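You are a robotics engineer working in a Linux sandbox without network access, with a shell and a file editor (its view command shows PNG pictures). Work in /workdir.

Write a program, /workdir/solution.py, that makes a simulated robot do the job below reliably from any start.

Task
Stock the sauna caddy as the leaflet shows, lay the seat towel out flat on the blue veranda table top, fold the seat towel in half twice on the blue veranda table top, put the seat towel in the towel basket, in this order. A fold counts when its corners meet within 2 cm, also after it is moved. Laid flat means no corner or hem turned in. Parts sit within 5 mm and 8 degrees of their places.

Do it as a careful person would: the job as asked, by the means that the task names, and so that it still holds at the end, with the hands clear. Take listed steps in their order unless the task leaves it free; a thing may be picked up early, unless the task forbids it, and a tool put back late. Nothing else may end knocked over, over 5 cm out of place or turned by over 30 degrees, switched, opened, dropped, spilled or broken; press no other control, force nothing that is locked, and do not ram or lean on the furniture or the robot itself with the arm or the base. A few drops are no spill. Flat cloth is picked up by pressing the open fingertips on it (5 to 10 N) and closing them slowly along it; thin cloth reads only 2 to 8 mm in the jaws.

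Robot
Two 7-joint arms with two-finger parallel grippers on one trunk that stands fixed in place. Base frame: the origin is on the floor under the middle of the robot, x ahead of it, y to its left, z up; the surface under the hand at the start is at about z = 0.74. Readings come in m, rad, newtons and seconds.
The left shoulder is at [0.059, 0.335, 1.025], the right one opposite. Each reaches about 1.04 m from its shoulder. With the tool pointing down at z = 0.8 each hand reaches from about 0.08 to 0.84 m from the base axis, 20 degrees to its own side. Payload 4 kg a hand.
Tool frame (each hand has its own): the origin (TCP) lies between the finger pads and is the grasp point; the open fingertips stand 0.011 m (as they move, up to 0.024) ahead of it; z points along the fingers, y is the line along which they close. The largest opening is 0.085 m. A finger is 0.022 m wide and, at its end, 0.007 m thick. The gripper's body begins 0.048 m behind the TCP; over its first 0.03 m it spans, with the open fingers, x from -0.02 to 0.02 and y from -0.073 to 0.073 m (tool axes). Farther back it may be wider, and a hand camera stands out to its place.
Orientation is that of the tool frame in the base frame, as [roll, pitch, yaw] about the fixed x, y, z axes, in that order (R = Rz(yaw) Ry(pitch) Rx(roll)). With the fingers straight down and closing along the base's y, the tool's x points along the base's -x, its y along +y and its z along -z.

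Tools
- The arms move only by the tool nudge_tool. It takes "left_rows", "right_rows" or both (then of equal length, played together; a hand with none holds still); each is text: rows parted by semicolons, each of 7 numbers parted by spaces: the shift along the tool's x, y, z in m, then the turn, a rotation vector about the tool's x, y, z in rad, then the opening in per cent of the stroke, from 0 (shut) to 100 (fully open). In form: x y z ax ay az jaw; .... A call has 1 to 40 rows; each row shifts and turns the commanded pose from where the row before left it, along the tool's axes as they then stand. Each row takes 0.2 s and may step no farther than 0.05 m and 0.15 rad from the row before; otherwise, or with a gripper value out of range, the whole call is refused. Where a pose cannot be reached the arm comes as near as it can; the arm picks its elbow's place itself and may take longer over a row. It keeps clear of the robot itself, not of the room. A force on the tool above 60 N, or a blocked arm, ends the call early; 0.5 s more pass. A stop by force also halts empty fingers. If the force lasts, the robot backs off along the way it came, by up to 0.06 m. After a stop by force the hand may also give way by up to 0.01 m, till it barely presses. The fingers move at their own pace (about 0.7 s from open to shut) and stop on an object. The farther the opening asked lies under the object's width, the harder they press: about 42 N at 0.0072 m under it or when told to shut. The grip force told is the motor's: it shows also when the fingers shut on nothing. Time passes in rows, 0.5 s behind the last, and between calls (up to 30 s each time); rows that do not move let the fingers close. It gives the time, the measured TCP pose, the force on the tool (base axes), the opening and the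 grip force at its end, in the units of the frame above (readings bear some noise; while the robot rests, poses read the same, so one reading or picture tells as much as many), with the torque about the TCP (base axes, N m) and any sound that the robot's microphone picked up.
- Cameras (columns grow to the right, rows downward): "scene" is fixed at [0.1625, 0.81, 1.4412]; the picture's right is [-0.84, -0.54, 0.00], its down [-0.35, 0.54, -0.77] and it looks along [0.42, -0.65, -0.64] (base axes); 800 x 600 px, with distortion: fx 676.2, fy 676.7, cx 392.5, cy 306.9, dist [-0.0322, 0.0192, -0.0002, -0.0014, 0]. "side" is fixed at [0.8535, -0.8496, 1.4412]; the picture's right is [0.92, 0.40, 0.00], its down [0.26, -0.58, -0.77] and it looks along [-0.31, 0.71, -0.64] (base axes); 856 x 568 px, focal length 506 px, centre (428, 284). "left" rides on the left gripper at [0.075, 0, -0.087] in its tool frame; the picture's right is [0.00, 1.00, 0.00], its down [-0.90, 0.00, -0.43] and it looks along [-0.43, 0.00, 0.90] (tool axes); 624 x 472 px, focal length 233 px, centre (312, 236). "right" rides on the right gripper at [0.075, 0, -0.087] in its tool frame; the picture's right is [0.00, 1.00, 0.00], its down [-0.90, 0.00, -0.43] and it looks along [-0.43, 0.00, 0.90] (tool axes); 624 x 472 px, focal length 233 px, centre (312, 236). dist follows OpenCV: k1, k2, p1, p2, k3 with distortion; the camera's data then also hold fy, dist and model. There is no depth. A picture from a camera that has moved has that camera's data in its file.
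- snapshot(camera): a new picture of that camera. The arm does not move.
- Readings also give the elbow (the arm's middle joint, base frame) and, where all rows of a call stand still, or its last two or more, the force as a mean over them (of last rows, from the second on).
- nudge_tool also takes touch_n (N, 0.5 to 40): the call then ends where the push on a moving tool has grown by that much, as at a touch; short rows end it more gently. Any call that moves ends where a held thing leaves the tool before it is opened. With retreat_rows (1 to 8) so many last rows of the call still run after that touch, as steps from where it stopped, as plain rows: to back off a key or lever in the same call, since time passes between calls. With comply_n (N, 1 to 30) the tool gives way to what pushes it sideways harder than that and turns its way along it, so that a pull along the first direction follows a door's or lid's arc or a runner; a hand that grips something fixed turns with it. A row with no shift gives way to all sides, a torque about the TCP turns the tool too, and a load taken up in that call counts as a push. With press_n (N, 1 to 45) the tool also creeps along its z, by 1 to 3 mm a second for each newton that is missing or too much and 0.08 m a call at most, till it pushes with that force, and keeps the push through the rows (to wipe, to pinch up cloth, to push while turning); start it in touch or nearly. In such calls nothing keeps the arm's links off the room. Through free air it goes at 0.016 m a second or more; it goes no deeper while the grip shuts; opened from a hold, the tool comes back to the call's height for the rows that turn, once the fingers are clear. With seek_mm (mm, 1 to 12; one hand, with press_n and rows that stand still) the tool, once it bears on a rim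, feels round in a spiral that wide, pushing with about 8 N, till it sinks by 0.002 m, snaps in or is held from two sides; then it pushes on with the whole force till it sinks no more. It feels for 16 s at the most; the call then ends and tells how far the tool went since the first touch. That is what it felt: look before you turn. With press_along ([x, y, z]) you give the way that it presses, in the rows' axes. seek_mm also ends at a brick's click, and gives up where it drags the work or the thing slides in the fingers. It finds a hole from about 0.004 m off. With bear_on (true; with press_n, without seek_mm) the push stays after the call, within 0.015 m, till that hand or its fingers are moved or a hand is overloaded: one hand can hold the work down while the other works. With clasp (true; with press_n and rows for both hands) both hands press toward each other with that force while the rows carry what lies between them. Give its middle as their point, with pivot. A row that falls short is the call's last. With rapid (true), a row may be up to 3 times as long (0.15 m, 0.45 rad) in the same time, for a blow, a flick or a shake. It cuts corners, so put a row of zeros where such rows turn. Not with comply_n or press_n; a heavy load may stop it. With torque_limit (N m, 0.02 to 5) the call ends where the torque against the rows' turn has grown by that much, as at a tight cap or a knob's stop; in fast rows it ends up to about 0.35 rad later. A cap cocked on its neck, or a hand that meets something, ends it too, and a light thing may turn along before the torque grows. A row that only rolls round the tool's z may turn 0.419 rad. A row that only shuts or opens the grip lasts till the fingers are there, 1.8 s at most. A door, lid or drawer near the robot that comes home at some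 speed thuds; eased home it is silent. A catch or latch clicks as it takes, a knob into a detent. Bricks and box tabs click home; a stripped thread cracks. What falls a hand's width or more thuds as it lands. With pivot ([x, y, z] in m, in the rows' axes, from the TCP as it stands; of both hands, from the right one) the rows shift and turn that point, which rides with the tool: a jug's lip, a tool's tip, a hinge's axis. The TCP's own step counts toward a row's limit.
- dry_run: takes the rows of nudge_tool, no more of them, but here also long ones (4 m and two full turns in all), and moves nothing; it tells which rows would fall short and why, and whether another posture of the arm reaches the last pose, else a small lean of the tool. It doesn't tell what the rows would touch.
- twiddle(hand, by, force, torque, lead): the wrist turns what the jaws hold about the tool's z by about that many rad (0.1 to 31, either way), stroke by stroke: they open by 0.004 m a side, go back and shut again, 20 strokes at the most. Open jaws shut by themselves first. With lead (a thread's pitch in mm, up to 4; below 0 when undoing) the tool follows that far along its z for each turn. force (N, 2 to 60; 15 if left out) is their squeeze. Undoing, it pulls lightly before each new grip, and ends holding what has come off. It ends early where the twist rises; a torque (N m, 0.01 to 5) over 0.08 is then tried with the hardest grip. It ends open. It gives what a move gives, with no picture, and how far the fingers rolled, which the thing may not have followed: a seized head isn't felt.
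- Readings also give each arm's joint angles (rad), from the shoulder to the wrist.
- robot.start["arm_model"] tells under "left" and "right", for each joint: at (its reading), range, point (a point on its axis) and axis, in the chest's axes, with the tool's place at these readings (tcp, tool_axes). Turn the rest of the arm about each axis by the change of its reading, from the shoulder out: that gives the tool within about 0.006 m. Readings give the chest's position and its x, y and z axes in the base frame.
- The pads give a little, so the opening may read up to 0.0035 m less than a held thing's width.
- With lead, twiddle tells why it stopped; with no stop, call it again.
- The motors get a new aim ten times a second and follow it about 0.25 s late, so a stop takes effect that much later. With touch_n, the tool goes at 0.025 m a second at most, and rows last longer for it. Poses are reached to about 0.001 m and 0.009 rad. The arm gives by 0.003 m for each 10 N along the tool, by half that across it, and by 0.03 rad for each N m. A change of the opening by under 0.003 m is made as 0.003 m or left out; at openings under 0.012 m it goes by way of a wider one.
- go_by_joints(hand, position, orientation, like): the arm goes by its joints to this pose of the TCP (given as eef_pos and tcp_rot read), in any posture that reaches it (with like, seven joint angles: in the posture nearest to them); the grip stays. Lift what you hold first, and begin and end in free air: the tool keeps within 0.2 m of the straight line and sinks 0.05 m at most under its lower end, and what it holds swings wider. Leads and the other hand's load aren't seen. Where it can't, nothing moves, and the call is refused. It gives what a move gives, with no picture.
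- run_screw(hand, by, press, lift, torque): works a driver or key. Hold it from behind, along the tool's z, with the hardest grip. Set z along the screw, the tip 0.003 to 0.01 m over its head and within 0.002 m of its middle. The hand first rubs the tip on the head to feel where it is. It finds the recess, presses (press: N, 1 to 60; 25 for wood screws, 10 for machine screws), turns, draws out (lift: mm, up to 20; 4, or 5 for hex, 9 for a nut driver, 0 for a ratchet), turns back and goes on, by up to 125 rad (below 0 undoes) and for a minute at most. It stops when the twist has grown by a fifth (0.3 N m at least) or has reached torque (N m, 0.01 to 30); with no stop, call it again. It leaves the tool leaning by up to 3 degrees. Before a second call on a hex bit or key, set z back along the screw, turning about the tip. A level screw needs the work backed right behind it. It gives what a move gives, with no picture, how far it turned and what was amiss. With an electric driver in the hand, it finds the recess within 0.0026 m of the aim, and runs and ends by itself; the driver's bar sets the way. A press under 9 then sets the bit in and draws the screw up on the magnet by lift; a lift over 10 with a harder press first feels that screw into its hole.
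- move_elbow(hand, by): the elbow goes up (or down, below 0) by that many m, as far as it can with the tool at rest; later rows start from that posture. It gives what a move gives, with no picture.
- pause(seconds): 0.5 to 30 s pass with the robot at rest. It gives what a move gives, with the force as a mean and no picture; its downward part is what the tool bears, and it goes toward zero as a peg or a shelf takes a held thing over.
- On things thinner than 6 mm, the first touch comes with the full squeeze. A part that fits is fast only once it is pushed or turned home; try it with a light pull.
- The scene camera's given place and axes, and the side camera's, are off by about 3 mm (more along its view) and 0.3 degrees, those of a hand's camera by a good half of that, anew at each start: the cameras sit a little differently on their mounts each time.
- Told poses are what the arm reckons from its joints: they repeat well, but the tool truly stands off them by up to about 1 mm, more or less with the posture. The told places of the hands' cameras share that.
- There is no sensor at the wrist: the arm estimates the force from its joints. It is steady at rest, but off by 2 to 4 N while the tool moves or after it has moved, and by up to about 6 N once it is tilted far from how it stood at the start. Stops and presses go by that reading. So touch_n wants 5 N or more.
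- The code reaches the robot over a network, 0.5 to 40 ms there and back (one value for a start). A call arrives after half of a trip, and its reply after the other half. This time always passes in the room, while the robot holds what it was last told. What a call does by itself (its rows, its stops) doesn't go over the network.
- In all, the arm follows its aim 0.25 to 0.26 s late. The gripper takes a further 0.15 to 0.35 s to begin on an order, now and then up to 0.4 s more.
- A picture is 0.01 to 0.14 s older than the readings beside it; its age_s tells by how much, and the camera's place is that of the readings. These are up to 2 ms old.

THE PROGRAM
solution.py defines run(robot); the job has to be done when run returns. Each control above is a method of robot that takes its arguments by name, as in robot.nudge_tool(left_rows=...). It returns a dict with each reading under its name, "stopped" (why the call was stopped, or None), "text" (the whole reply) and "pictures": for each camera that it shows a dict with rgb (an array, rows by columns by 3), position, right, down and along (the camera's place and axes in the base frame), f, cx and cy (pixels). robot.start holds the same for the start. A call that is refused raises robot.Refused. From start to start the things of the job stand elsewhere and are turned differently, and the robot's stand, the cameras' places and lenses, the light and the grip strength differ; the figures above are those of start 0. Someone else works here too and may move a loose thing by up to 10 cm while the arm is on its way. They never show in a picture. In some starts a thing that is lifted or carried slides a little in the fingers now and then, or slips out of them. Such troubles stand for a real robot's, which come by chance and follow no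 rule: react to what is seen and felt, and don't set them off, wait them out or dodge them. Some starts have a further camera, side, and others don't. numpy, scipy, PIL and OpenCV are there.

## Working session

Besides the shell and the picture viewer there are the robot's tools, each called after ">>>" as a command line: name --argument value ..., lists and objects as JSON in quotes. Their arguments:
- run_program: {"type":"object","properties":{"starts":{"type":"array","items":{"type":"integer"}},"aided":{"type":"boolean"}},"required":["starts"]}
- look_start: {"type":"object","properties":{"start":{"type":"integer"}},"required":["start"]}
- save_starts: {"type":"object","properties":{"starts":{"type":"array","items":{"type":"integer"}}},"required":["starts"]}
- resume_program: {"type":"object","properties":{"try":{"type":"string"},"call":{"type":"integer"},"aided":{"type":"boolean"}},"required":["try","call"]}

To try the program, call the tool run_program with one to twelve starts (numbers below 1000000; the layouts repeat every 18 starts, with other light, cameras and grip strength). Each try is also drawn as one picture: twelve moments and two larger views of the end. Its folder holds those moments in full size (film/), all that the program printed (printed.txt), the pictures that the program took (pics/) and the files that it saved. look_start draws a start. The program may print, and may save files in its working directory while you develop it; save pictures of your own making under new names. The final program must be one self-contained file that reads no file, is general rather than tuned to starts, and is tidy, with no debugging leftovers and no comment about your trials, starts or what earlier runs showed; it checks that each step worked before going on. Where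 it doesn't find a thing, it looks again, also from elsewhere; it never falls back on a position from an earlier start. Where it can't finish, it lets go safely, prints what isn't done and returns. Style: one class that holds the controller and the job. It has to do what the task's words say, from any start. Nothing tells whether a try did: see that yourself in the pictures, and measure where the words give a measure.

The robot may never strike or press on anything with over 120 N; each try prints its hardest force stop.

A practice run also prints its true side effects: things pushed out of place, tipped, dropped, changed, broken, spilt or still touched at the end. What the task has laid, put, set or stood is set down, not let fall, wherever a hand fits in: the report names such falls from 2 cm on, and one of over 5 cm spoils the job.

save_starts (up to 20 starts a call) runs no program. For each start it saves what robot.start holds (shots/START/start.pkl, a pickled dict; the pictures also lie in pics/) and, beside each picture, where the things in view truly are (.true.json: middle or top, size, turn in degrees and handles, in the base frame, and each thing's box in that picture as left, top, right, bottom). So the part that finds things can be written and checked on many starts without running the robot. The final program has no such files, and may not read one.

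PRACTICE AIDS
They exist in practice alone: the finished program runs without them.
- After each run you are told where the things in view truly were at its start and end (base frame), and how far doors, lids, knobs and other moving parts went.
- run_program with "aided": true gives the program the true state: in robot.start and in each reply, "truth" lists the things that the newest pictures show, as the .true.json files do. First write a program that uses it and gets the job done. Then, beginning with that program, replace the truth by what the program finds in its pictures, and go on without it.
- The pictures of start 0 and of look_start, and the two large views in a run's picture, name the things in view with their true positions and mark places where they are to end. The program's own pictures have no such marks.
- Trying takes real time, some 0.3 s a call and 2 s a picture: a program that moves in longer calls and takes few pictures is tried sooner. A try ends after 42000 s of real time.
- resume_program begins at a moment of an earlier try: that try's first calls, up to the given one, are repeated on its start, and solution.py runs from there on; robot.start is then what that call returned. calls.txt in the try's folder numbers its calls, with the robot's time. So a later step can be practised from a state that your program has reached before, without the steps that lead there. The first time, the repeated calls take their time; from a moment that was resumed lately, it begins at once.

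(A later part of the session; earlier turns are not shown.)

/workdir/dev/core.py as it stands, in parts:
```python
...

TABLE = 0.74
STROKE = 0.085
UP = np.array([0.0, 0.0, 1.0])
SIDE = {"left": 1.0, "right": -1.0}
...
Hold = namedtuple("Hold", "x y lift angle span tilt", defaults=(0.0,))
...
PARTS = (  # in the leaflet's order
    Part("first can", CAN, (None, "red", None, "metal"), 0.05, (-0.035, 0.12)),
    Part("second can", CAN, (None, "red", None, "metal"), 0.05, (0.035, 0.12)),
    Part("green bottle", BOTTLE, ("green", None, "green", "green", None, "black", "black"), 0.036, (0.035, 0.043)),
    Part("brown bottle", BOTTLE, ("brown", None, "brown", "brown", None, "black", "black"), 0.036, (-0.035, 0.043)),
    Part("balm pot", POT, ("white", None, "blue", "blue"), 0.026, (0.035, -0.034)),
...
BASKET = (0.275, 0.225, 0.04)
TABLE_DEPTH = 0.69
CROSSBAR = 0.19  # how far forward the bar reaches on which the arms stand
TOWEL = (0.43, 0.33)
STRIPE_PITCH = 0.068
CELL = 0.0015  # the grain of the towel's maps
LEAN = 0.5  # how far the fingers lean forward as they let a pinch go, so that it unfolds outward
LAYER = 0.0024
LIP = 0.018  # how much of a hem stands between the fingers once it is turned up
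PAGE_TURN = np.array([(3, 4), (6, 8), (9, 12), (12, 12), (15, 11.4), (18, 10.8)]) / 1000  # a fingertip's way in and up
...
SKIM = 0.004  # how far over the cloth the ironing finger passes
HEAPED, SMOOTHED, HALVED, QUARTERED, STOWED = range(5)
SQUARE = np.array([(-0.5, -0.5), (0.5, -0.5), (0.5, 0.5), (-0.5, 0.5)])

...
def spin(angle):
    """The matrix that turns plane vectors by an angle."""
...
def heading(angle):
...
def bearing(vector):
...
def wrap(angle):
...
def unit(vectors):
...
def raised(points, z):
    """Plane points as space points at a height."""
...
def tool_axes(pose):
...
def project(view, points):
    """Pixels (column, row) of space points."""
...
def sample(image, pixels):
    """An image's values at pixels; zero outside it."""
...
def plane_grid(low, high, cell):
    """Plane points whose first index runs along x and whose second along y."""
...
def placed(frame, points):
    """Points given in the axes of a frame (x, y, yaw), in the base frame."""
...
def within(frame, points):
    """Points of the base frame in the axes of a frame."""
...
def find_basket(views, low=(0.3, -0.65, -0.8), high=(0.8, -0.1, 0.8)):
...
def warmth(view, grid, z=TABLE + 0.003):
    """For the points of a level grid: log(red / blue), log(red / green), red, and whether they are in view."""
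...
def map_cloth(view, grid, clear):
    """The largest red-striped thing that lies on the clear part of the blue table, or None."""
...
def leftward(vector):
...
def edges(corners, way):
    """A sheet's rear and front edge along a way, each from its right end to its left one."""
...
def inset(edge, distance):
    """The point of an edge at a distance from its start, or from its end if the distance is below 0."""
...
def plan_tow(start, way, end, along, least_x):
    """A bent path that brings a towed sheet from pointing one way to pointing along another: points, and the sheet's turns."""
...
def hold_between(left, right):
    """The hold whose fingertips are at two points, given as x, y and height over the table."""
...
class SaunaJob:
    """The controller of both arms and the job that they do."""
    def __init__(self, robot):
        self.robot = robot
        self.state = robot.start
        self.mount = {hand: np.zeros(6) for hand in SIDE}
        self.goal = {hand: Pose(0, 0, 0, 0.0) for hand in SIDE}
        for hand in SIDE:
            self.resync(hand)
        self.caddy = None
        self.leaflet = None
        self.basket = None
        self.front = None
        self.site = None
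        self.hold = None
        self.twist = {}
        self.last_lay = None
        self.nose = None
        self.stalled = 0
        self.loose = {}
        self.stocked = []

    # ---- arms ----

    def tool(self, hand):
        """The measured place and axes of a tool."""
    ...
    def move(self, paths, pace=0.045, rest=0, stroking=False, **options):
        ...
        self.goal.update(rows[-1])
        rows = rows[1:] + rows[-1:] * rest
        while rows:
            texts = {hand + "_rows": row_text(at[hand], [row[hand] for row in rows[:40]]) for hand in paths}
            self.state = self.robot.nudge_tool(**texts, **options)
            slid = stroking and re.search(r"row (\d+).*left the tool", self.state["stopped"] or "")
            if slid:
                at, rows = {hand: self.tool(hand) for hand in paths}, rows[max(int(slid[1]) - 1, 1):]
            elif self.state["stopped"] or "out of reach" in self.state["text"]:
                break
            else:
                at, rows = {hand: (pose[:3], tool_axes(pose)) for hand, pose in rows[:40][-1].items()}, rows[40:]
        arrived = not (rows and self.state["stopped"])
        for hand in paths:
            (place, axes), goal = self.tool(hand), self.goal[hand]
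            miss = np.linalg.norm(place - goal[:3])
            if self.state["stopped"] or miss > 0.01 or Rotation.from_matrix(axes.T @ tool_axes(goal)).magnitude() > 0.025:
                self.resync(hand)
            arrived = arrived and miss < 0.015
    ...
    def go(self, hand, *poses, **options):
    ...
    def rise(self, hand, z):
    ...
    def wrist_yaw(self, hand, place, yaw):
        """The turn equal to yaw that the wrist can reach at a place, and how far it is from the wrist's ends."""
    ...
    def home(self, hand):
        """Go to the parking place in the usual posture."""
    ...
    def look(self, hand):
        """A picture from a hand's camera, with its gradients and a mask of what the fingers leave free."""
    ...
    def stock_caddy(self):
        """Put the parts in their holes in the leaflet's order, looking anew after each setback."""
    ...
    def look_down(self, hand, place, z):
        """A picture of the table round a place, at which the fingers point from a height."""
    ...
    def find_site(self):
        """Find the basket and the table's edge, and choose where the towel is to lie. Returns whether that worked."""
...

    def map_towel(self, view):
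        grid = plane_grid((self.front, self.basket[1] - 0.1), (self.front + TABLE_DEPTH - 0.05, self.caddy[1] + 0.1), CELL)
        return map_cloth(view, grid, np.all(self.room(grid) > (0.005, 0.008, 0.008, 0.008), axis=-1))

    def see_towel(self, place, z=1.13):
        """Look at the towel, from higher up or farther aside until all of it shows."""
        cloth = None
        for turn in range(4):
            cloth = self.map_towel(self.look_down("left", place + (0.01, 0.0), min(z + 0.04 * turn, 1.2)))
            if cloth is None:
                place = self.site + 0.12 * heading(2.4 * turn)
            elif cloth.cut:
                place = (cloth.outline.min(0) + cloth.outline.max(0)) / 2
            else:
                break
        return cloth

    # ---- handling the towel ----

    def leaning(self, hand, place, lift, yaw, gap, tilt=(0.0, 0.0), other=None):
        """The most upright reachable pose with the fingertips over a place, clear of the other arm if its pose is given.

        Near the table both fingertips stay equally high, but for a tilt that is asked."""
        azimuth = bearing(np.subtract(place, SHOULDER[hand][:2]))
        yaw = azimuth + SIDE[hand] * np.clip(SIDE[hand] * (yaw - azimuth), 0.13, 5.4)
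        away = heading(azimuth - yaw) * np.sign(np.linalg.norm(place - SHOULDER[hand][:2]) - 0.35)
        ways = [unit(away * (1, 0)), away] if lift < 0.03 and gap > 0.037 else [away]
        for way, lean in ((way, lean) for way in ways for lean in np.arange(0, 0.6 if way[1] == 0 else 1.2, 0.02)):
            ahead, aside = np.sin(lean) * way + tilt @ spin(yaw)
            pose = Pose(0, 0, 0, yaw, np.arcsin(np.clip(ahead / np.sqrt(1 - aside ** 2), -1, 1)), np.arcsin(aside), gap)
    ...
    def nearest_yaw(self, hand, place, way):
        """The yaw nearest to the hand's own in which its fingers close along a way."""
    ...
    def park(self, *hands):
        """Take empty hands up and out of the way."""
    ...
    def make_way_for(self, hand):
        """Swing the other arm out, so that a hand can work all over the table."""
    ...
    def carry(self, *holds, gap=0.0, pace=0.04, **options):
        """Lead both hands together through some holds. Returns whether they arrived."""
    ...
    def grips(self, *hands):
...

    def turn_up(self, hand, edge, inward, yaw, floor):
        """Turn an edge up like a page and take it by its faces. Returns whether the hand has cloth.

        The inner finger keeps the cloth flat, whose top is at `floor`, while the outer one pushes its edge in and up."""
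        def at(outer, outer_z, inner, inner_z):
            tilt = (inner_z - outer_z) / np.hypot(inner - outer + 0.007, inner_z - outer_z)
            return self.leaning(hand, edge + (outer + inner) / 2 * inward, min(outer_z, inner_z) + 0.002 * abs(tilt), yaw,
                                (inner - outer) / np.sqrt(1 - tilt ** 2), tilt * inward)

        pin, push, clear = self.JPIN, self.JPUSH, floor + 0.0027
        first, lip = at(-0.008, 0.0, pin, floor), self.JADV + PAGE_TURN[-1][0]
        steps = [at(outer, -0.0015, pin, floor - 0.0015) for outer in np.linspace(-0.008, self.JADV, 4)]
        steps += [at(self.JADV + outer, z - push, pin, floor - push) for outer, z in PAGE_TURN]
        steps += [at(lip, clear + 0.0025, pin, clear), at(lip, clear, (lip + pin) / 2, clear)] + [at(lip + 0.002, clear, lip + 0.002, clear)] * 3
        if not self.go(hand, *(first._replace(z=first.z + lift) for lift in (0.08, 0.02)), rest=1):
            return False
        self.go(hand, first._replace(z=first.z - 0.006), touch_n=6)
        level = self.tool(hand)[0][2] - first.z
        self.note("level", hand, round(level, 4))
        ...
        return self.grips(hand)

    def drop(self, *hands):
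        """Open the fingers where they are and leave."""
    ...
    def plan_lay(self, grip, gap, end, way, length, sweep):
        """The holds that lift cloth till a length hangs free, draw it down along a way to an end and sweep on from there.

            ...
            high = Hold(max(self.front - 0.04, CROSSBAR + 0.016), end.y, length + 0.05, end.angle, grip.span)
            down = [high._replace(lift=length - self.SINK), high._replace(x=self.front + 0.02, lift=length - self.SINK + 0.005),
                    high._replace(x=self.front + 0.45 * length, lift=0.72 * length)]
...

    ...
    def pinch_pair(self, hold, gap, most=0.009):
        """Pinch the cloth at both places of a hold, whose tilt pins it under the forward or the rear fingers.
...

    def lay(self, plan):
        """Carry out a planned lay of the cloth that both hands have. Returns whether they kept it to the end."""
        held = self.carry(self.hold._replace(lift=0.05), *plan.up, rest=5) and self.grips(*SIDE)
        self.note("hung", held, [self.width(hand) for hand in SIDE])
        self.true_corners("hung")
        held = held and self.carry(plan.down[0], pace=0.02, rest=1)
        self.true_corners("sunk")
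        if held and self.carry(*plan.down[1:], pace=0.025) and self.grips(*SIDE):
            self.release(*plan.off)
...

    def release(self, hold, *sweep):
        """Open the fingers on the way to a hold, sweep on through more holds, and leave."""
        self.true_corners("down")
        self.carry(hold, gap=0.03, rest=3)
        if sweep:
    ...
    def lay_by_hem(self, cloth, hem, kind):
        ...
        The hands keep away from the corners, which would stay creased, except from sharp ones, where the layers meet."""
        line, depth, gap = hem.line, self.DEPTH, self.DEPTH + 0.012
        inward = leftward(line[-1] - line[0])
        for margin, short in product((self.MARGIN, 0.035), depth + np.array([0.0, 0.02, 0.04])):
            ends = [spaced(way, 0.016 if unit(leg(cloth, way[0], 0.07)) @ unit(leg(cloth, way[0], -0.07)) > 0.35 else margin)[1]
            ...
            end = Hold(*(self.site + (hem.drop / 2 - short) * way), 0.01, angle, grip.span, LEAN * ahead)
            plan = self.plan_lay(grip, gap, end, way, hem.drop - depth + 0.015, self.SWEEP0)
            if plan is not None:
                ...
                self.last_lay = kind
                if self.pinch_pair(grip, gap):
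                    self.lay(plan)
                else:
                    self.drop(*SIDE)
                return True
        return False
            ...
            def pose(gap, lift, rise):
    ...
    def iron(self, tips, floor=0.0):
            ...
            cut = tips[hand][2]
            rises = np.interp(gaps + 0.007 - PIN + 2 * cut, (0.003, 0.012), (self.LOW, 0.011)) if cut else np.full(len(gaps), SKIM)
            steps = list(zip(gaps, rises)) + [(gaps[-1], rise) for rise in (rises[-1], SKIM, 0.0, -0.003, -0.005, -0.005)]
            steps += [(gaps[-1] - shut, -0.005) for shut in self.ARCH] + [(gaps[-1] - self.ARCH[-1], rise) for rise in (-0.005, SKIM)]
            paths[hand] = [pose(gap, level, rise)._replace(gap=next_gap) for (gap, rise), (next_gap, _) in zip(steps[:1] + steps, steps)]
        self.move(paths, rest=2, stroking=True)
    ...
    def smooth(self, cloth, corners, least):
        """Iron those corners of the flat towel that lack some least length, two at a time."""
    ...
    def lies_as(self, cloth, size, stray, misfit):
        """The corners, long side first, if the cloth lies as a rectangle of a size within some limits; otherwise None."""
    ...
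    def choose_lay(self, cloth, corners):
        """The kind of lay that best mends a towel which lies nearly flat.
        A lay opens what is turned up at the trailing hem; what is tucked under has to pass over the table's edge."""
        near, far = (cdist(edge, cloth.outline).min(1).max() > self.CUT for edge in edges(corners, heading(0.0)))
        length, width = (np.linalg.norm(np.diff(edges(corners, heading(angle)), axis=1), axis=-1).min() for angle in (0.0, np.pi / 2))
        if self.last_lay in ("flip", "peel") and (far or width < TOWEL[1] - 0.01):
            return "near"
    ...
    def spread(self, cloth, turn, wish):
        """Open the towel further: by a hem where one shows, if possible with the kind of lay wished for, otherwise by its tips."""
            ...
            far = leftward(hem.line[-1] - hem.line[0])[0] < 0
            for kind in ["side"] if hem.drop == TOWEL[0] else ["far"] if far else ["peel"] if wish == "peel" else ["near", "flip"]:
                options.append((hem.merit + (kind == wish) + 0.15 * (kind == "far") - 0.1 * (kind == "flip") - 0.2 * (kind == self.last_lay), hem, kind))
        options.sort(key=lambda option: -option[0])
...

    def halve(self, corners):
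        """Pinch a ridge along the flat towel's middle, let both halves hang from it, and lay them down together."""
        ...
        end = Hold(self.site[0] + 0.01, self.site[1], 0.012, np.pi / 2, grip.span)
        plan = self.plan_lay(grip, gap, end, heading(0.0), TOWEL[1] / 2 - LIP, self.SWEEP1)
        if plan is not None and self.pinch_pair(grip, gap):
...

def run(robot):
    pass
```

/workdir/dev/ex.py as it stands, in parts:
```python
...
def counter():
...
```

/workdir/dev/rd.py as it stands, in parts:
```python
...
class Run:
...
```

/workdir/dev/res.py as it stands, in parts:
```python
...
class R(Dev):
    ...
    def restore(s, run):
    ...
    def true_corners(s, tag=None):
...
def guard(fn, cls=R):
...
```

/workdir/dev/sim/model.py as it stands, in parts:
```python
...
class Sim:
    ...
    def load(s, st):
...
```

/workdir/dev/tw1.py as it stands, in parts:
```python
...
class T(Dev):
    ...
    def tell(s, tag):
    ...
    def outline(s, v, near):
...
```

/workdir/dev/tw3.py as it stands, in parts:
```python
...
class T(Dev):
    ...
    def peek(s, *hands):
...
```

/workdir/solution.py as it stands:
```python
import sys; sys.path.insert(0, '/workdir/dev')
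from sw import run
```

View /workdir/v/a.png

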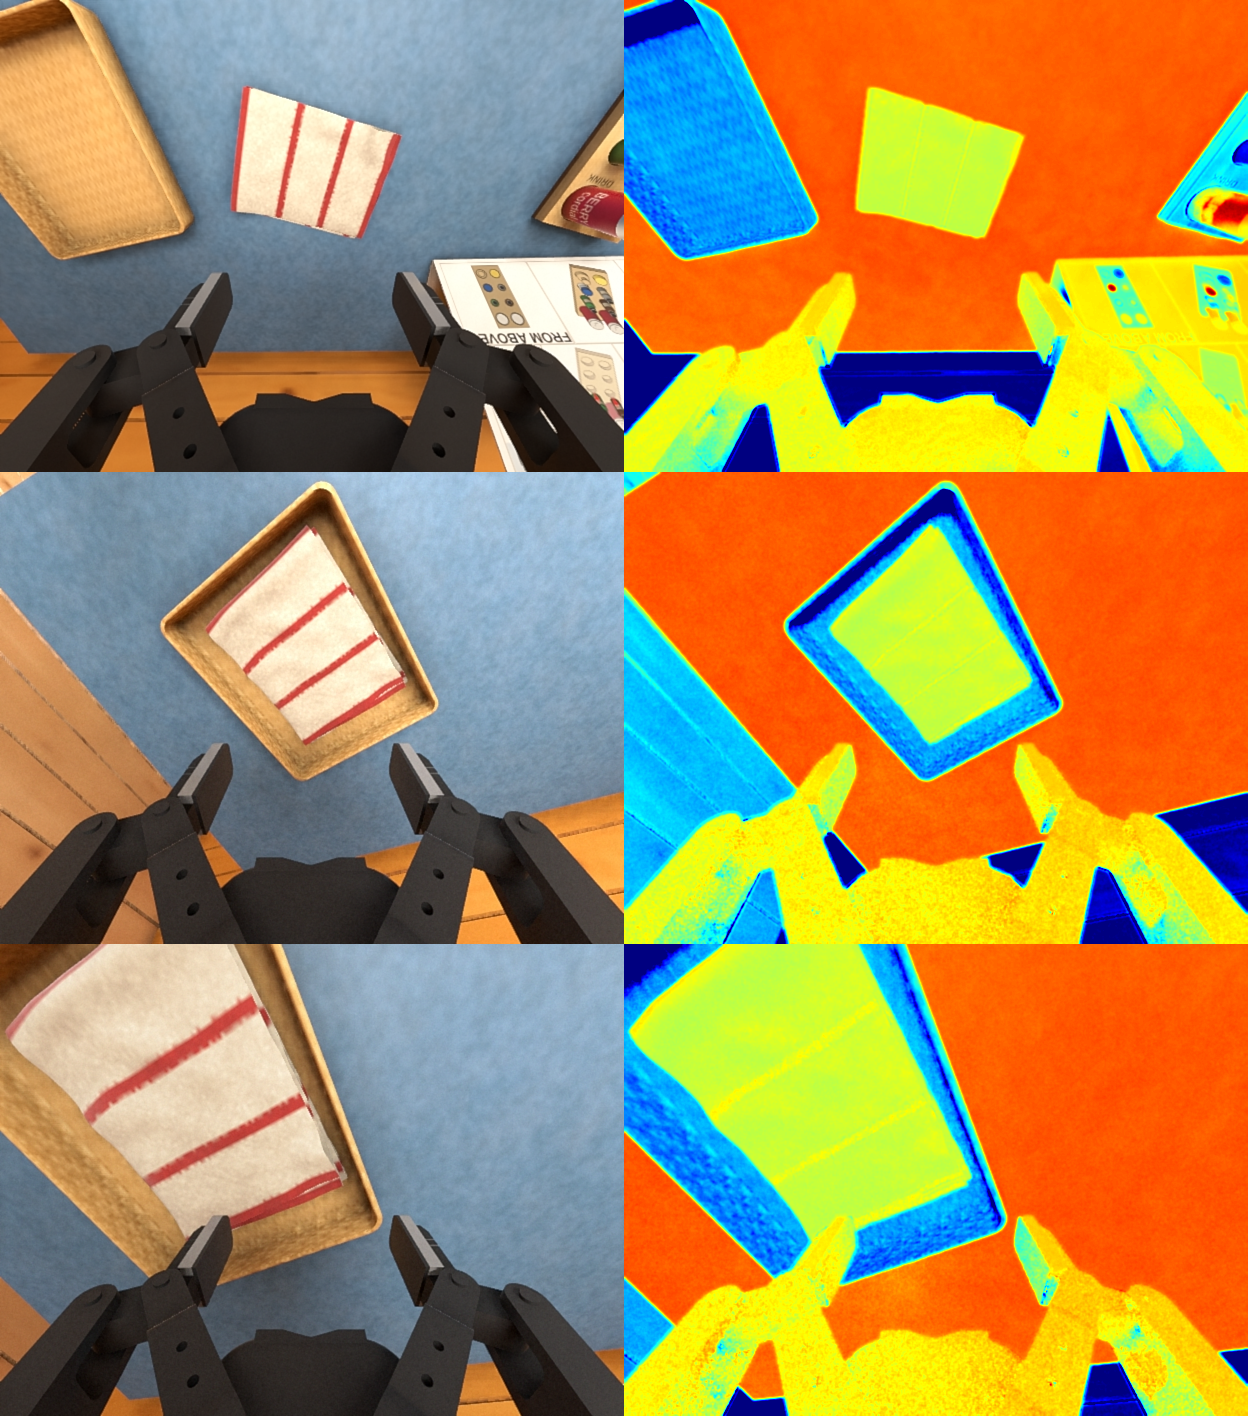

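```bash
cd /workdir && cp dev/core.py dev/core_103.py && cat > /tmp/ed1.py <<'E'
import re
s=open('/workdir/dev/core.py').read()
def rep(a,b,n=1):
    global s
    assert s.count(a)>=1,a
    assert n is None or s.count(a)==n,(a,s.count(a))
    s=s.replace(a,b)
def cut(a,b,new):
    global s
    i=s.index(a); j=s.index(b,i); s=s[:i]+new+s[j:]
# moves go on after a slight shortfall
rep('''            elif self.state["stopped"] or "out of reach" in self.state["text"]:
                break
''','''            elif self.state["stopped"] or any(np.linalg.norm(self.tool(hand)[0] - pose[:3]) > 0.015 for hand, pose in rows[:40][-1].items()):
                break
''')
rep('''HEAPED, SMOOTHED, HALVED, QUARTERED, STOWED = range(5)
''','''FLAT = 0.01  # how much a flat towel's outline may lack at a corner
PATIENCE = 1500  # seconds after which the towel is not opened anew
''')
rep('''TOWEL = (0.43, 0.33)
''','''TOWEL = (0.43, 0.33)
HALF = (0.43, 0.165)
QUARTER = (0.215, 0.165)
''')
rep('''        self.stalled = 0
        self.loose = {}''','''        self.stalled = 0
        self.balked = []
        self.loose = {}''')
cut('    def map_towel(self, view):','    # ---- handling the towel','''    def map_towel(self, view):
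        grid = plane_grid((self.front, self.basket[1] - 0.2), (self.front + TABLE_DEPTH - 0.05, self.caddy[1] + 0.1), CELL)
        room = self.room(grid)
        blueness = sample(view["tint"], project(view, raised(grid, TABLE)))[..., 1]
        wood = cv2.dilate(np.uint8(blueness < np.percentile(blueness, 80) - 0.55), np.ones((5, 5))) > 0
        return map_cloth(view, grid, np.all(room >= (0.005, 0.0, 0.008, 0.008), axis=-1) & ~(wood & (room[..., 1] < 0.05)))

    def see_towel(self, place, z=1.13, hand="left"):
        """Look at the towel, from higher up or farther aside until all of it shows."""
        cloth = None
        for turn in range(4):
            cloth = self.map_towel(self.look_down(hand, place + (0.01, 0.0), min(z + 0.04 * turn, 1.2)))
            if cloth is None:
                place = self.site + 0.12 * heading(2.4 * turn)
            elif cloth.cut:
                place = (cloth.outline.min(0) + cloth.outline.max(0)) / 2
            else:
                break
        self.tell("round")
        return cloth

    def follow_basket(self):
        """Look where the basket stands now."""
        basket, contrast = find_basket([self.look_down("right", self.basket[:2], 1.08)], *(self.basket + np.outer((-1, 1), (0.13, 0.13, 0.6))))
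        self.note("basket now", np.round(1000 * (basket - self.basket)), round(contrast, 2))
        if contrast > 0.4:
            self.basket = basket

''')
rep('''    def turn_up(self, hand, edge, inward, yaw, floor):
        """Turn an edge up like a page and take it by its faces. Returns whether the hand has cloth.

        The inner finger keeps the cloth flat, whose top is at `floor`, while the outer one pushes its edge in and up."""''',
'''    def turn_up(self, hand, edge, inward, yaw, floor, pin, shove):
        """Turn an edge up like a page and take it by its faces. Returns whether the hand has cloth.

        The inner finger rests on the cloth's top, at `floor` and `pin` inside, while the outer one shoves the edge in and then lifts it."""''')
rep('''        pin, push, clear = self.JPIN, self.JPUSH, floor + 0.0027
        first, lip = at(-0.008, 0.0, pin, floor), self.JADV + PAGE_TURN[-1][0]
''','''        first, lip, clear = at(-0.008, 0.0, pin, floor), shove + PAGE_TURN[-1][0], floor + 0.0027
''')
rep('np.linspace(-0.008, self.JADV, 4)','np.linspace(-0.008, shove, 4)')
rep('at(self.JADV + outer, z - push, pin, floor - push)','at(shove + outer, z - 0.001, pin, floor - 0.001)')
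rep('self.SINK + 0.005','0.06'); rep('self.SINK','0.065')
rep('line, depth, gap = hem.line, self.DEPTH, self.DEPTH + 0.012','line, depth, gap = hem.line, 0.046, 0.058')
rep('(self.MARGIN, 0.035)','(0.065, 0.035)')
rep('self.SWEEP0','((0.004, 0.01), (0.05, 0.008))'); rep('self.SWEEP1','((0.012, 0.012), (0.034, 0.012))')
rep('''                if self.pinch_pair(grip, gap):
                    self.lay(plan)
                else:
                    self.drop(*SIDE)
                return True''','''                self.balked = [] if self.lay(plan, gap) else self.balked + [kind]
                return True''')
rep('''    def lay(self, plan):
        """Carry out a planned lay of the cloth that both hands have. Returns whether they kept it to the end."""
''','''    def lay(self, plan, gap):
        """Pinch the cloth and carry out a planned lay. Returns whether both hands kept it to the end."""
        if not self.pinch_pair(plan.grip, gap):
            self.drop(*SIDE)
            return False
''')
rep('        self.true_corners("hung")\n',''); rep('        self.true_corners("sunk")\n','')
rep('''        self.true_corners("down")
        self.carry(hold, gap=0.03, rest=3)''','''        self.carry(hold, gap=0.03, rest=3)''')
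rep('(self.LOW, 0.011)','(0.0015, 0.011)')
rep('''(rises[-1], SKIM, 0.0, -0.003, -0.005, -0.005)]
            steps += [(gaps[-1] - shut, -0.005) for shut in self.ARCH] + [(gaps[-1] - self.ARCH[-1], rise) for rise in (-0.005, SKIM)]
''','''(rises[-1], SKIM, 0.0, -0.003, *[-0.005] * 4, SKIM)]
''')
rep('self.CUT for edge','FLAT for edge')
rep('self.last_lay in ("flip", "peel")','self.last_lay == "flip"')
rep(' else ["peel"] if wish == "peel" else ',' else ')
rep('''                options.append((hem.merit + (kind == wish) + 0.15 * (kind == "far") - 0.1 * (kind == "flip") - 0.2 * (kind == self.last_lay), hem, kind))''',
'''                liking = (kind == wish) + 0.15 * (kind == "far") - 0.1 * (kind == "flip") - 0.2 * (kind == self.last_lay)
                options.append((hem.merit + liking - 0.6 * self.balked.count(kind), hem, kind))''')
cut('    def halve(self, corners):','def run(robot):','''    def lay_flat(self):
        """Open the towel out until it lies flat. Returns its corners, or None."""
        smoothed, unseen = False, 0
        for turn in range(30):
            self.park(*SIDE)
            cloth = self.see_towel(self.site)
            unseen += cloth is None
            if unseen > 2 or self.state["t"] > PATIENCE:
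                break
            corners = self.lies_as(cloth, TOWEL, 0.07, 0.05)
            lack = 1.0 if corners is None else cdist(corners, cloth.outline).min(1).max()
            if not smoothed and 0.006 < lack < 0.045 and self.lies_as(cloth, TOWEL, 0.045, 0.014) is not None:
                self.note("STEP smooth", lack)
                self.smooth(cloth, corners, 0.006)
                smoothed = True
            elif lack < FLAT and self.lies_as(cloth, TOWEL, FLAT + 0.001, 0.012) is not None:
                self.inspect("flat")
                return corners
            elif cloth is not None:
                self.spread(cloth, turn, None if corners is None else self.choose_lay(cloth, corners))
                smoothed = False
        return None

    # ---- folding and stowing ----

    def fold_once(self, corners):
        """Pinch a ridge along the flat towel's middle, let both halves hang from it, and lay them down together.

        Returns the corners of the half, or None."""
        self.note("STEP first")
        for gap in (0.058, 0.066, 0.058):
            middle = edges(corners, heading(0.0)).mean(0)
            grip = hold_between(*raised([inset(middle, -0.019), inset(middle, 0.019)], 0.0))
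            end = Hold(self.site[0] + 0.01, self.site[1], 0.012, np.pi / 2, grip.span)
            plan = self.plan_lay(grip, gap, end, heading(0.0), HALF[1] - LIP, ((0.012, 0.012), (0.034, 0.012)))
            if plan is None:
                break
            self.lay(plan, gap)
            cloth = self.see_towel(self.site - (0.04, 0.0))
            corners = self.lies_as(cloth, TOWEL, 0.015, 0.015)
            if corners is None:
                self.inspect("half")
                return self.lies_as(cloth, HALF, 0.014, 0.016)
        return None

    def overhang(self, hand, edge, inward):
        """How much more of the lower layer shows at the start of a short edge than at its end, going by the last stripe."""
        view = self.look_down(hand, edge.mean(0) + (0.04, 0.0), 0.88)
        depths = np.arange(-0.02, 0.05, 0.0004)
        warm, redness, _, _ = warmth(view, np.linspace(*edge, 54)[3:-3, None] + depths[:, None] * inward, TABLE + 2 * LAYER)
        cloth = warm > (np.median(warm[:, depths < -0.01]) + np.percentile(warm[:, depths > 0.03], 40)) / 2
        red = redness > (np.median(redness[:, depths > 0.03]) + np.percentile(redness, 95)) / 2
        margins = depths[::-1][red[:, ::-1].argmax(1)] - depths[cloth.argmax(1)]
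        self.note("margins", hand, np.round(1000 * margins)[::4])
        return 1.6 * (np.median(margins[:16]) - np.median(margins[-16:]))

    def sight_edge(self, hand, point, inward, yaw):
        """Where the cloth's edge passes a point, seen from close above and from both sides, so that the camera's error cancels."""
        depths, found = np.arange(-0.02, 0.04, 0.0004), []
        grid = (point + np.outer(np.linspace(-0.01, 0.01, 11), leftward(inward)))[:, None] + depths[:, None] * inward
        for turned in (self.wrist_yaw(hand, point, yaw + np.pi)[0], yaw):
            self.go(hand, self.leaning(hand, point + 0.045 * heading(turned), 0.11, turned, STROKE), rest=2)
            warm = warmth(self.look(hand), grid, TABLE + LAYER)[0]
            found.append(np.median(depths[np.argmax(warm > np.median(warm[:, depths < -0.01]) + 0.35, 1)]))
        self.note("sighted", np.round(1000 * np.array(found), 1))
        return point + np.mean(found) * inward

    def fold(self, hand, corner, edge, goal):
        """Turn a point of an edge up and lay it over on a goal; it is laid back if the corner beside it stays behind."""
        way = unit(goal - edge)
        yaw = self.nearest_yaw(hand, edge, way)
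        edge = self.sight_edge(hand, edge, way, yaw)
        span = np.linalg.norm(goal - edge)

        def at(short, lift, tilt, gap=0.0):
            return self.leaning(hand, goal - short * way, lift, yaw, gap, tilt * way)

        flap = span / 2 - 0.025
        arc = [at(span / 2 + flap * np.cos(swing), 0.85 * flap * np.sin(swing), np.interp(swing, (0, 0.6, 1.5, 2.4), (0, 0.15, 0, -0.4)))
               for swing in np.arange(0.2, 2.7, 0.3)]
        if self.turn_up(hand, edge, way, yaw, 0.0043, 0.034, 0.005):
            cloth = self.map_towel(self.look(hand)) if self.go(hand, *arc[:3], pace=0.03, rest=1) and self.grips(hand) else None
            self.true_corners("lifted")
            self.note("behind", None if cloth is None else round(1000 * cdist([corner], cloth.outline).min()))
            if cloth is not None and cdist([corner], cloth.outline).min() > 0.035:
                self.go(hand, *arc[3:], pace=0.03, rest=1)
                self.go(hand, at(0.023, 0.035, -0.4), at(0.019, 0.009, -0.4), pace=0.015, rest=1)
                self.true_corners("down")
                self.peek(hand)
                self.go(hand, at(0.016, 0.009, -0.4, 0.02), rest=3)
                self.go(hand, at(-0.006, 0.017, -0.4, 0.02), at(-0.006, 0.1, 0.0, 0.02), pace=0.015)
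                self.peek(hand)
                return
            self.go(hand, *arc[1::-1], at(span - 0.025, 0.009, 0.0), pace=0.03)
        self.drop(hand)

    def fold_again(self, corners):
        """Bring one end of the halved towel over to the other. Returns the corners of the quarter, or None.

        Both layers rise together where the lower one sticks out, so that end is tried first."""
        self.note("STEP second")
        tried = []
        for along in (0.055, 0.045, 0.065, 0.05):
            ends = {hand: edges(corners, heading(-SIDE[hand] * np.pi / 2))[:, ::int(SIDE[hand])] for hand in SIDE}
            ways = {hand: unit(goal.mean(0) - moving.mean(0)) for hand, (moving, goal) in ends.items()}
            self.park(*SIDE)
            overhangs = {hand: np.clip(self.overhang(hand, ends[hand][0], ways[hand]), -0.002, 0.012) for hand in SIDE}
            hand = max(SIDE, key=lambda hand: overhangs[hand] - 0.0005 * SIDE[hand] - 0.005 * tried.count(hand))
            self.note("FOLD", hand, {hand: round(1000 * value, 1) for hand, value in overhangs.items()})
            tried.append(hand)
            (moving, goal), way = ends[hand], ways[hand]
            self.make_way_for(hand)
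            self.fold(hand, moving[0], inset(moving, along), inset(goal, along) - overhangs[hand] / 3 * way)
            self.nose = SIDE[hand] * leftward(way) - way
            cloth = self.see_towel(corners.mean(0) + 0.06 * way, 1.05, hand)
            corners = self.lies_as(cloth, HALF, 0.018, 0.018)
            if corners is None:
                self.inspect("quarter")
                return self.lies_as(cloth, QUARTER, 0.016, 0.022)
        return None

    def slide(self, start, end, turn):
        """Rest the fingertips on the folded towel's middle and slide it to a place, turning it on the way."""
        path = [self.leaning("right", start + share * (end - start), 0.0, share * turn - max(turn, 0) - 0.3, STROKE)
                for share in np.linspace(0, 1, 4)]
        if self.go("right", *(path[0]._replace(z=path[0].z + lift) for lift in (0.1, 0.03)), rest=1):
            self.go("right", path[0], touch_n=5)
            level = self.tool("right")[0][2] - path[0].z - 0.0005
            self.note("rest", round(level, 4), self.state["right_ft_force"])
            self.go("right", *(pose._replace(z=pose.z + level) for pose in path), rest=1, stroking=True)
            self.nose = self.nose @ spin(-turn)
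        self.rise("right", 0.88)

    def tow(self, tip, way, along):
        """Take the folded towel by the tip where its creases meet and tow it over the rim, steering it square with the basket."""
        yaw = self.wrist_yaw("right", tip, bearing(way) - np.pi / 2)[0]
        if not self.turn_up("right", tip, -way, yaw, 0.008, 0.056, 0.012):
            return self.drop("right")
        end = self.basket[:2] + (np.hypot(*QUARTER) / 2 - 0.028) * along
        points, turns = plan_tow(tip - 0.025 * way, way, end, along, self.front + 0.03)
        done = np.r_[0, np.cumsum(np.linalg.norm(np.diff(points, axis=0), axis=1))]
        lifts = np.minimum(np.interp(done, (0, 0.015, 0.05), (0.03, 0.06, 0.09)),
                           np.interp(done[-1] - done, (0, 0.015, 0.06, 0.11), (0.014, 0.03, 0.065, 0.09)))
        self.note("tow", round(np.degrees(bearing(along))), round(np.degrees(bearing(way) + turns[-1])), np.round(points[::6], 3).tolist())
        path = [self.leaning("right", point, lift, yaw + turn, 0.0, -min(8 * gone, 0.4) * way @ spin(-turn))
                for point, lift, turn, gone in zip(points, lifts, turns, done)]
        if self.go("right", *path, pace=0.03, rest=1) and self.grips("right"):
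            self.true_corners("down")
            self.peek("right")
            along = way @ spin(-turns[-1])
            for ahead, lift, tilt in ((0.003, 0.012, -0.4), (0.018, 0.03, -0.4), (0.018, 0.1, 0.0)):
                self.go("right", self.leaning("right", end + ahead * along, lift, path[-1].yaw, 0.022, tilt * along), rest=2)
        self.drop("right")

    def stow(self, corners):
        """Line the folded towel up beside the basket and tow it in. Returns whether it lies folded in there."""
        self.note("STEP stow")
        self.make_way_for("right")
        for _ in range(6):
            self.follow_basket()
            tip, middle = np.argmax(corners @ self.nose), corners.mean(0)
            way = self.nose = unit(corners[tip] - middle)
            side = np.sign(way @ leftward(corners[tip] - corners[tip ^ 1]))
            spots = placed(self.basket, [(side * aside, 0.31) for aside in np.arange(0.1, -0.15, -0.01)])
            spot = spots[np.argmax((spots[:, 0] > self.front + 0.15) & (spots[:, 0] < 0.7))]
            turn = wrap(self.basket[2] - np.pi / 2 + 0.15 * side - bearing(way))
            if np.linalg.norm(spot - middle) > 0.025 or abs(turn) > 0.25:
                self.slide(middle, spot, turn)
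            else:
                self.tow(corners[tip], way, heading(self.basket[2] - np.pi / 2 - side * (np.pi / 2 - bearing(QUARTER))))
                spot = self.basket[:2]
            corners = self.lies_as(self.see_towel(spot, 1.0, "right"), QUARTER, 0.022, 0.028)
            self.inspect("moved")
            if corners is None:
                return False
            if np.all(np.abs(within(self.basket, corners)) < np.array(BASKET[:2]) / 2 + 0.005):
                return True
        return False

    # ---- the whole job ----

    def tend_towel(self):
        """Lay the towel flat, fold it twice and stow it; after a step that went wrong, begin again by laying it flat."""
        for _ in range(6):
            self.done = 1
            corners = self.lay_flat()
            if corners is None:
                return
            for fold in (self.fold_once, self.fold_again):
                if corners is not None:
                    self.done += 1
                    corners = fold(corners)
            if corners is not None:
                self.done += 1
                if self.stow(corners):
                    self.done += 1
                    return

    def work(self):
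        """Do the job, leave the hands clear, and say what is not done."""
        try:
            self.home("right")
            self.done = int(self.stock_caddy())
            self.note("STOCKED", self.done)
            self.park("left")
            if self.done and self.find_site():
                self.tend_towel()
            self.park(*SIDE)
        except self.robot.Refused as refusal:
            print("The robot refused a move:", refusal)
        if self.done < len(STEPS):
            print("Not done:", "; ".join(STEPS[self.done:]))


''')
rep('''def run(robot):
    pass''','''def run(robot):
    SaunaJob(robot).work()''')
rep('''        self.stocked = []
''','''        self.stocked = []
        self.done = 0
''')
rep('''TABLE = 0.74
''','''STEPS = ("stock the caddy", "lay the towel flat", "fold it once", "fold it again", "put it in the basket")
TABLE = 0.74
''')
open('/workdir/dev/core.py','w').write(s)
E
python3 /tmp/ed1.py && grep -n "self\.[A-Z]" dev/core.py; cat > dev/whole.py <<'E'
"""whole job with logs"""
from ex import *
import os
class W(R):
    LIMIT = 3600
    def inspect(s, tag):
        c = s.true_corners(tag)
        if tag != 'flat':
            d = cdist(c, c) + np.eye(4)
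            s.note('==', tag, spread(c) if tag != 'half' else np.sort(np.round(1000 * d.min(1)))[::2])
        s.note('AT', tag, s.robot.n)
def main(j):
    j.work(); j.note('DONE', j.done)
run = guard(main, W)
E
cat > dev/j2.py <<'E'
"""steps from a resumed state"""
from whole import *
def main(j):
    k = counter(); v = VARIANTS[k % len(VARIANTS)]
    j.restore(v['FROM']); j.__dict__.update(v); j.note('VAR', v); corners = None
    for step in v['DO'].split():
        if corners is None and step != 'flat':
            j.park(*SIDE); cloth = j.see_towel(j.site)
            corners = j.lies_as(cloth, dict(again=HALF, stow=QUARTER).get(step, TOWEL), 0.06, 0.06)
        if step in ('flip', 'far', 'near', 'side'): j.spread(cloth, 0, step); corners = None
        if step == 'smooth': j.smooth(cloth, corners, 0.0); corners = None
        if step == 'look': corners = None
        if step in ('flat', 'once', 'again'):
            corners = j.lay_flat() if step == 'flat' else getattr(j, 'fold_' + step)(corners)
            if corners is None: return
        if step == 'stow': j.note('STOWED', j.stow(corners))
VARIANTS = eval(open('/workdir/dev/variants.txt').read())
run = guard(main, W)
E
cat > /tmp/b2.py <<'E'
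import sys,re,time; sys.path.insert(0,'/workdir/dev')
from rd import *
class J(SaunaJob):
    def note(s,*a): print(*a)
r=Run('/workdir/runs/103_start48',J); j=r.j
j.caddy=np.array([0.4656,0.4054,4.4413]); j.leaflet=np.array([0.6778,0.3603,0.034]); j.front=.226; j.basket=np.array([0.4988,-0.3902,0.219]); j.site=np.array([.445,.015])
for i in (0,1,5):
    v=r.view(i); t=time.time(); c=j.map_towel(v); print(time.time()-t, c.cut); q=j.lies_as(c,QUARTER,.022,.028); print(within(j.basket,q))
t=time.time(); print(find_basket([v],*(j.basket+np.outer((-1,1),(.13,.13,.6)))),time.time()-t)
L=pickle.load(open('/workdir/dev/layouts.pkl','rb')); j.stocked=list(PARTS)
for k,l in L.items():
    j.__dict__.update(l); out=[]
    for side in (1,-1):
        spots = placed(j.basket, [(side * aside, 0.31) for aside in np.arange(0.1, -0.15, -0.01)])
        spot = spots[np.argmax((spots[:, 0] > j.front + 0.15) & (spots[:, 0] < 0.7))]
        way=heading(j.basket[2]-np.pi/2+0.15*side); tip=spot+0.139*way
        along=heading(j.basket[2] - np.pi / 2 - side * (np.pi / 2 - bearing(QUARTER)))
        end = j.basket[:2] + (np.hypot(*QUARTER) / 2 - 0.028) * along
        P,T=plan_tow(tip-0.025*way,way,end,along,j.front+.03)
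        slip=max(abs(wrap(bearing(d)-bearing(way)-t)) for d,t in zip(np.diff(P,axis=0),T))
        yaw,slack=j.wrist_yaw('right',tip,bearing(way)-np.pi/2)
        pe=j.leaning('right',end,0.014,yaw+T[-1],0,-0.4*along)
        out.append(f"u{within(j.basket,spot)[0]:+.2f} miss{np.degrees(wrap(bearing(way)+T[-1]-bearing(along))):+3.0f} slip{np.degrees(slip):3.0f} x{P[:,0].min()-j.front:.2f}..{P[:,0].max():.2f} sl{slack:.1f} tilt{-tool_axes(pe)[:2,2]@along:.2f} room{(j.room(spot).min()-.139):.2f}")
    print(k,' | '.join(out))
E
python3 /tmp/b2.py
```

```text
0.20120620727539062 False
sheet [ 8.  3. 11.  4.] stray 5.9 area 1.086
[[ 0.0662  0.4009]
 [ 0.1227  0.6171]
 [-0.0398  0.6593]
 [-0.0982  0.441 ]]
0.18936610221862793 False
sheet [ 8.  3. 10.  3.] stray 6.5 area 1.078
[[ 0.1232  0.174 ]
 [ 0.2281  0.3705]
 [ 0.0792  0.4482]
 [-0.0269  0.2497]]
0.18264079093933105 False
sheet [-2.  4.  7. -0.] stray 4.9 area 1.042
[[-0.1066 -0.0835]
 [ 0.1066 -0.0742]
 [ 0.103   0.0947]
 [-0.1186  0.081 ]]
(array([ 0.4996, -0.3924,  0.2255]), np.float32(0.87314326)) 0.054514408111572266
0 u+0.10 miss +2 slip 46 x0.13..0.74 sl2.3 tilt0.40 room0.06 | u-0.06 miss -1 slip 57 x0.08..0.67 sl2.0 tilt0.27 room0.02
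1 u+0.09 miss +1 slip 50 x0.21..0.76 sl2.4 tilt0.40 room-0.00 | u-0.10 miss -2 slip 46 x0.14..0.70 sl2.0 tilt0.18 room0.05
10 u+0.10 miss +2 slip 46 x0.19..0.71 sl2.1 tilt0.40 room0.04 | u-0.10 miss -2 slip 46 x0.13..0.64 sl1.6 tilt0.40 room0.04
2 u+0.10 miss +2 slip 46 x0.19..0.68 sl2.2 tilt0.40 room0.05 | u-0.10 miss -2 slip 46 x0.13..0.60 sl1.8 tilt0.40 room0.06
3 u+0.10 miss +2 slip 46 x0.10..0.62 sl2.0 tilt0.34 room0.06 | u-0.03 miss -2 slip 65 x0.06..0.55 sl1.6 tilt0.40 room0.02
4 u+0.10 miss +2 slip 46 x0.11..0.67 sl2.0 tilt0.35 room0.06 | u-0.10 miss -2 slip 46 x0.09..0.55 sl1.5 tilt0.40 room0.06
5 u+0.10 miss +2 slip 46 x0.08..0.62 sl2.2 tilt0.40 room0.06 | u+0.02 miss -5 slip 80 x0.05..0.57 sl1.9 tilt0.40 room0.02
7 u+0.10 miss +2 slip 46 x0.20..0.65 sl2.3 tilt0.40 room0.06 | u-0.10 miss -2 slip 46 x0.12..0.59 sl1.9 tilt0.40 room0.03
8 u+0.10 miss +2 slip 46 x0.09..0.65 sl2.1 tilt0.39 room0.06 | u-0.10 miss -2 slip 46 x0.07..0.53 sl1.5 tilt0.40 room0.05
11 u+0.04 miss +3 slip 60 x0.16..0.68 sl2.0 tilt0.40 room0.04 | u-0.10 miss -2 slip 46 x0.16..0.59 sl1.5 tilt0.40 room0.05
12 u+0.10 miss +2 slip 46 x0.21..0.62 sl2.4 tilt0.40 room0.06 | u-0.05 miss -2 slip 58 x0.13..0.60 sl2.1 tilt0.40 room0.02
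13 u+0.10 miss +2 slip 46 x0.08..0.59 sl2.2 tilt0.40 room0.06 | u-0.01 miss -5 slip 67 x0.05..0.52 sl1.8 tilt0.40 room0.02
14 u+0.10 miss +2 slip 46 x0.22..0.74 sl2.1 tilt0.40 room0.06 | u-0.10 miss -2 slip 46 x0.16..0.67 sl1.6 tilt0.38 room0.06
15 u+0.08 miss +2 slip 51 x0.12..0.74 sl2.2 tilt0.40 room0.01 | u-0.09 miss -1 slip 50 x0.07..0.66 sl1.8 tilt0.33 room0.02
16 u+0.10 miss +2 slip 46 x0.16..0.60 sl2.4 tilt0.40 room0.06 | u-0.04 miss -3 slip 60 x0.10..0.55 sl2.0 tilt0.40 room0.02
17 u+0.10 miss +2 slip 46 x0.14..0.60 sl2.3 tilt0.40 room0.06 | u+0.03 miss -7 slip 82 x0.11..0.58 sl1.9 tilt0.40 room0.01
6 u+0.10 miss +2 slip 46 x0.25..0.68 sl2.4 tilt0.40 room0.06 | u-0.10 miss -2 slip 46 x0.15..0.64 sl2.0 tilt0.38 room0.03
9 u+0.10 miss +2 slip 46 x0.09..0.67 sl2.1 tilt0.40 room0.06 | u-0.05 miss -2 slip 58 x0.05..0.59 sl1.7 tilt0.40 room0.01
```

```bash
cd /workdir && cat > /tmp/edl.py <<'E'
s=open('/workdir/dev/core.py').read()
def rep(a,b,n=1):
    global s
    assert s.count(a)>=1,a
    assert n is None or s.count(a)==n,(a,s.count(a))
    s=s.replace(a,b)
def cut(a,b,new):
    global s
    i=s.index(a); j=s.index(b,i); s=s[:i]+new+s[j:]
def save():
    compile(s,'core','exec'); open('/workdir/dev/core.py','w').write(s)
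E
cp /tmp/edl.py dev/edl.py; cd dev; python3 - <<'E'
from edl import *
cut('''            spots = placed(self.basket, [(side * aside''','''            corners = self.lies_as(self.see_towel(spot''','''            along = heading(self.basket[2] - np.pi / 2 - side * (np.pi / 2 - bearing(QUARTER)))
            spots = placed(self.basket, [(side * aside, 0.31) for aside in np.arange(0.1, -0.15, -0.01)])
            spot = spots[np.argmax((spots[:, 0] > self.front + 0.15) & (spots[:, 0] < 0.7))]
            turn = wrap(self.basket[2] - np.pi / 2 + 0.15 * side - bearing(way))
            if np.linalg.norm(middle - self.basket[:2]) < 0.04:
                spot = self.basket[:2]
                self.slide(middle, spot, wrap(bearing(along) - bearing(way)))
            elif self.room(middle)[1] < 0.08:
                return False
            elif np.linalg.norm(spot - middle) > 0.025 or abs(turn) > 0.25:
                self.slide(middle, spot, turn)
            else:
                spot = self.basket[:2]
                self.tow(corners[tip], way, along)
''')
save()
E
cd ..; echo "[dict(FROM='100_start48', DO='again stow')]" > dev/variants.txt; echo 0 > dev/count.txt; sed -i 's/from .* import run/from j2 import run/' solution.py; cat solution.py
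```

```text
import sys; sys.path.insert(0, '/workdir/dev')
from j2 import run
```

>>> resume_program --try "093_start48" --call 270 --aided true

```text
start 48: the program ran to its end; ended at 616 s after 88 calls; force stops 0; side effects: none; picture: runs/104_start48/film.png
truly, at the start (base frame, m): sauna caddy middle [0.467, 0.405, 0.751], turned -106.0 degrees; brown scent bottle middle [0.365, 0.054, 0.785], turned -21.0 degrees; green scent bottle middle [0.593, 0.131, 0.785], turned -97.0 degrees; grey scent bottle middle [0.605, 0.192, 0.785], turned -51.0 degrees; foot balm pot middle [0.309, 0.153, 0.766], turned 176.0 degrees; round yellow soap middle [0.596, 0.03, 0.758], turned 32.0 degrees; round bath brush middle [0.281, 0.073, 0.773], turned -104.0 degrees; berry cordial can middle [0.476, 0.241, 0.786], turned 92.0 degrees; berry cordial can middle [0.479, 0.103, 0.786], turned 64.0 degrees; seat towel middle [0.396, -0.065, 0.759], its own corners [[0.406, 0.04, 0.741], [0.461, -0.108, 0.741], [0.342, -0.18, 0.742], [0.297, -0.013, 0.756]], 27% lying open; blue veranda table top top [0.57, 0.0, 0.74], turned -90.0 degrees; towel basket top [0.498, -0.392, 0.745], turned -77.0 degrees; sauna caddy leaflet middle [0.773, 0.359, 0.873], turned -89.0 degrees; towel basket middle [0.498, -0.392, 0.76], turned -77.0 degrees
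truly, at the end (base frame, m): sauna caddy middle [0.467, 0.405, 0.751], turned -106.0 degrees; brown scent bottle middle [0.517, 0.426, 0.793], turned -54.0 degrees; green scent bottle middle [0.498, 0.361, 0.793], turned -33.0 degrees; grey scent bottle middle [0.444, 0.448, 0.793], turned -51.0 degrees; foot balm pot middle [0.424, 0.379, 0.774], turned -172.0 degrees; round yellow soap middle [0.37, 0.468, 0.766], turned 36.0 degrees; round bath brush middle [0.35, 0.402, 0.781], turned -104.0 degrees; berry cordial can middle [0.573, 0.34, 0.794], turned -5.0 degrees; berry cordial can middle [0.592, 0.407, 0.794], turned 60.0 degrees; seat towel middle [0.51, -0.058, 0.745], its own corners [[0.51, 0.068, 0.742], [0.509, 0.076, 0.745], [0.507, 0.071, 0.749], [0.512, 0.063, 0.741]], 27% lying open; blue veranda table top top [0.57, 0.0, 0.74], turned -90.0 degrees; towel basket top [0.498, -0.392, 0.745], turned -77.0 degrees; towel basket middle [0.498, -0.392, 0.76], turned -77.0 degrees
```

```bash
cd /workdir && dev/lg
```

```text
/workdir/runs/104_start48
[0 v-1 r0] VAR {'FROM': '100_start48','DO': 'again stow'}
[1 v-1 r2] HOME right [-2.546,-0.091,-2.505,1.541,-0.052,1.527,2.981]
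[4 v0 r10] sheet [-2.  5. 11.  2.] stray 7.3 area 1.043
[4 v0 r10] STEP second
[7 v1 r15] margins left [20. 20. 21. 20. 20. 20. 20. 22. 22. 21. 21. 19.]
[9 v2 r17] margins right [ 6. 16. 15. 16. 15. 14. 13. 12. 12. 12. 12. 12.]
[9 v2 r17] FOLD right {'left': np.float64(0.0),'right': np.float64(5.1)}
[15 v4 r32] sighted [-1.2 -2.4]
[18 v4 r66] eased [0.0023]
[21 v5 r80] C lifted [[319,231,4],[319,-136,125],[320,-140,122],[323,227,0]] 0.868
[21 v5 r80] behind 76
[24 v5 r117] C down [[315,226,2],[327,228,21],[341,216,40],[319,223,0]] 0.782
[30 v8 r135] sheet [-225.    9. -205.    5.] stray 5.8 area 0.529
[31 v8 r136] C quarter [[316,227,1],[311,234,4],[315,227,8],[319,224,0]] 0.782
[31 v8 r136] == quarter 13
[31 v8 r136] sheet [-10.   9.  10.   5.] stray 5.8 area 1.058
[31 v8 r136] STEP stow
[32 v8 r139] HOME right [-0.981,0.326,-1.447,1.524,0.323,1.578,2.485]
[36 v9 r146] basket now [-1. -2.  6.] 0.88
[38 v9 r160] rest 0.0052 [-1.4,-1.6,0.5]
[42 v10 r182] sheet [-11.  10.  11.   5.] stray 6.8 area 1.061
[43 v10 r183] C moved [[506,73,1],[504,81,4],[503,76,8],[507,69,0]] 0.769
[43 v10 r183] == moved 12
[45 v11 r185] basket now [ 1. -1. -6.] 0.88
[47 v11 r196] rest 0.0048 [-0.9,-1.8,2.8]
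[51 v12 r210] sheet [-10.  10.  10.   5.] stray 5.7 area 1.062
[52 v12 r211] C moved [[510,68,1],[509,76,4],[507,71,8],[511,63,0]] 0.77
[52 v12 r211] == moved 13
[54 v13 r214] basket now [-1.  1. -1.] 0.88
[56 v13 r222] rest 0.0051 [-1.2,-0.3,1.9]
[60 v14 r233] sheet [-11.  10.  10.   5.] stray 6.3 area 1.06
[61 v14 r234] C moved [[511,68,1],[509,76,4],[508,71,9],[512,64,0]] 0.77
[61 v14 r234] == moved 12
[63 v15 r236] basket now [ 1. -1.  7.] 0.88
[65 v15 r244] rest 0.0052 [0.2,-0.7,1.8]
[69 v16 r258] sheet [-11.  10.  11.   5.] stray 6.2 area 1.061
[70 v16 r259] C moved [[509,68,1],[508,76,4],[506,71,8],[511,64,0]] 0.77
[70 v16 r259] == moved 12
[72 v17 r262] basket now [-1.  1. -6.] 0.88
[74 v17 r271] rest 0.0053 [-0.6,-0.7,0.9]
[78 v18 r285] sheet [-11.  10.  11.   5.] stray 5.6 area 1.061
[79 v18 r286] C moved [[511,67,1],[510,75,4],[508,71,8],[513,63,0]] 0.77
[79 v18 r286] == moved 12
[81 v19 r289] basket now [ 1. -1. -1.] 0.88
[83 v19 r297] rest 0.0048 [-0.1,-0.7,1.1]
[87 v20 r309] sheet [-11.  10.  11.   5.] stray 6.9 area 1.061
[88 v20 r310] C moved [[510,68,1],[509,76,4],[507,71,8],[512,63,0]] 0.77
[88 v20 r310] == moved 13
[88 v20 r310] STOWED False
```

```bash
cd /workdir/dev && python3 rd.py /workdir/runs/104_start48 3 520 5 6 7 8 10 12
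```

```text
(no output)
```

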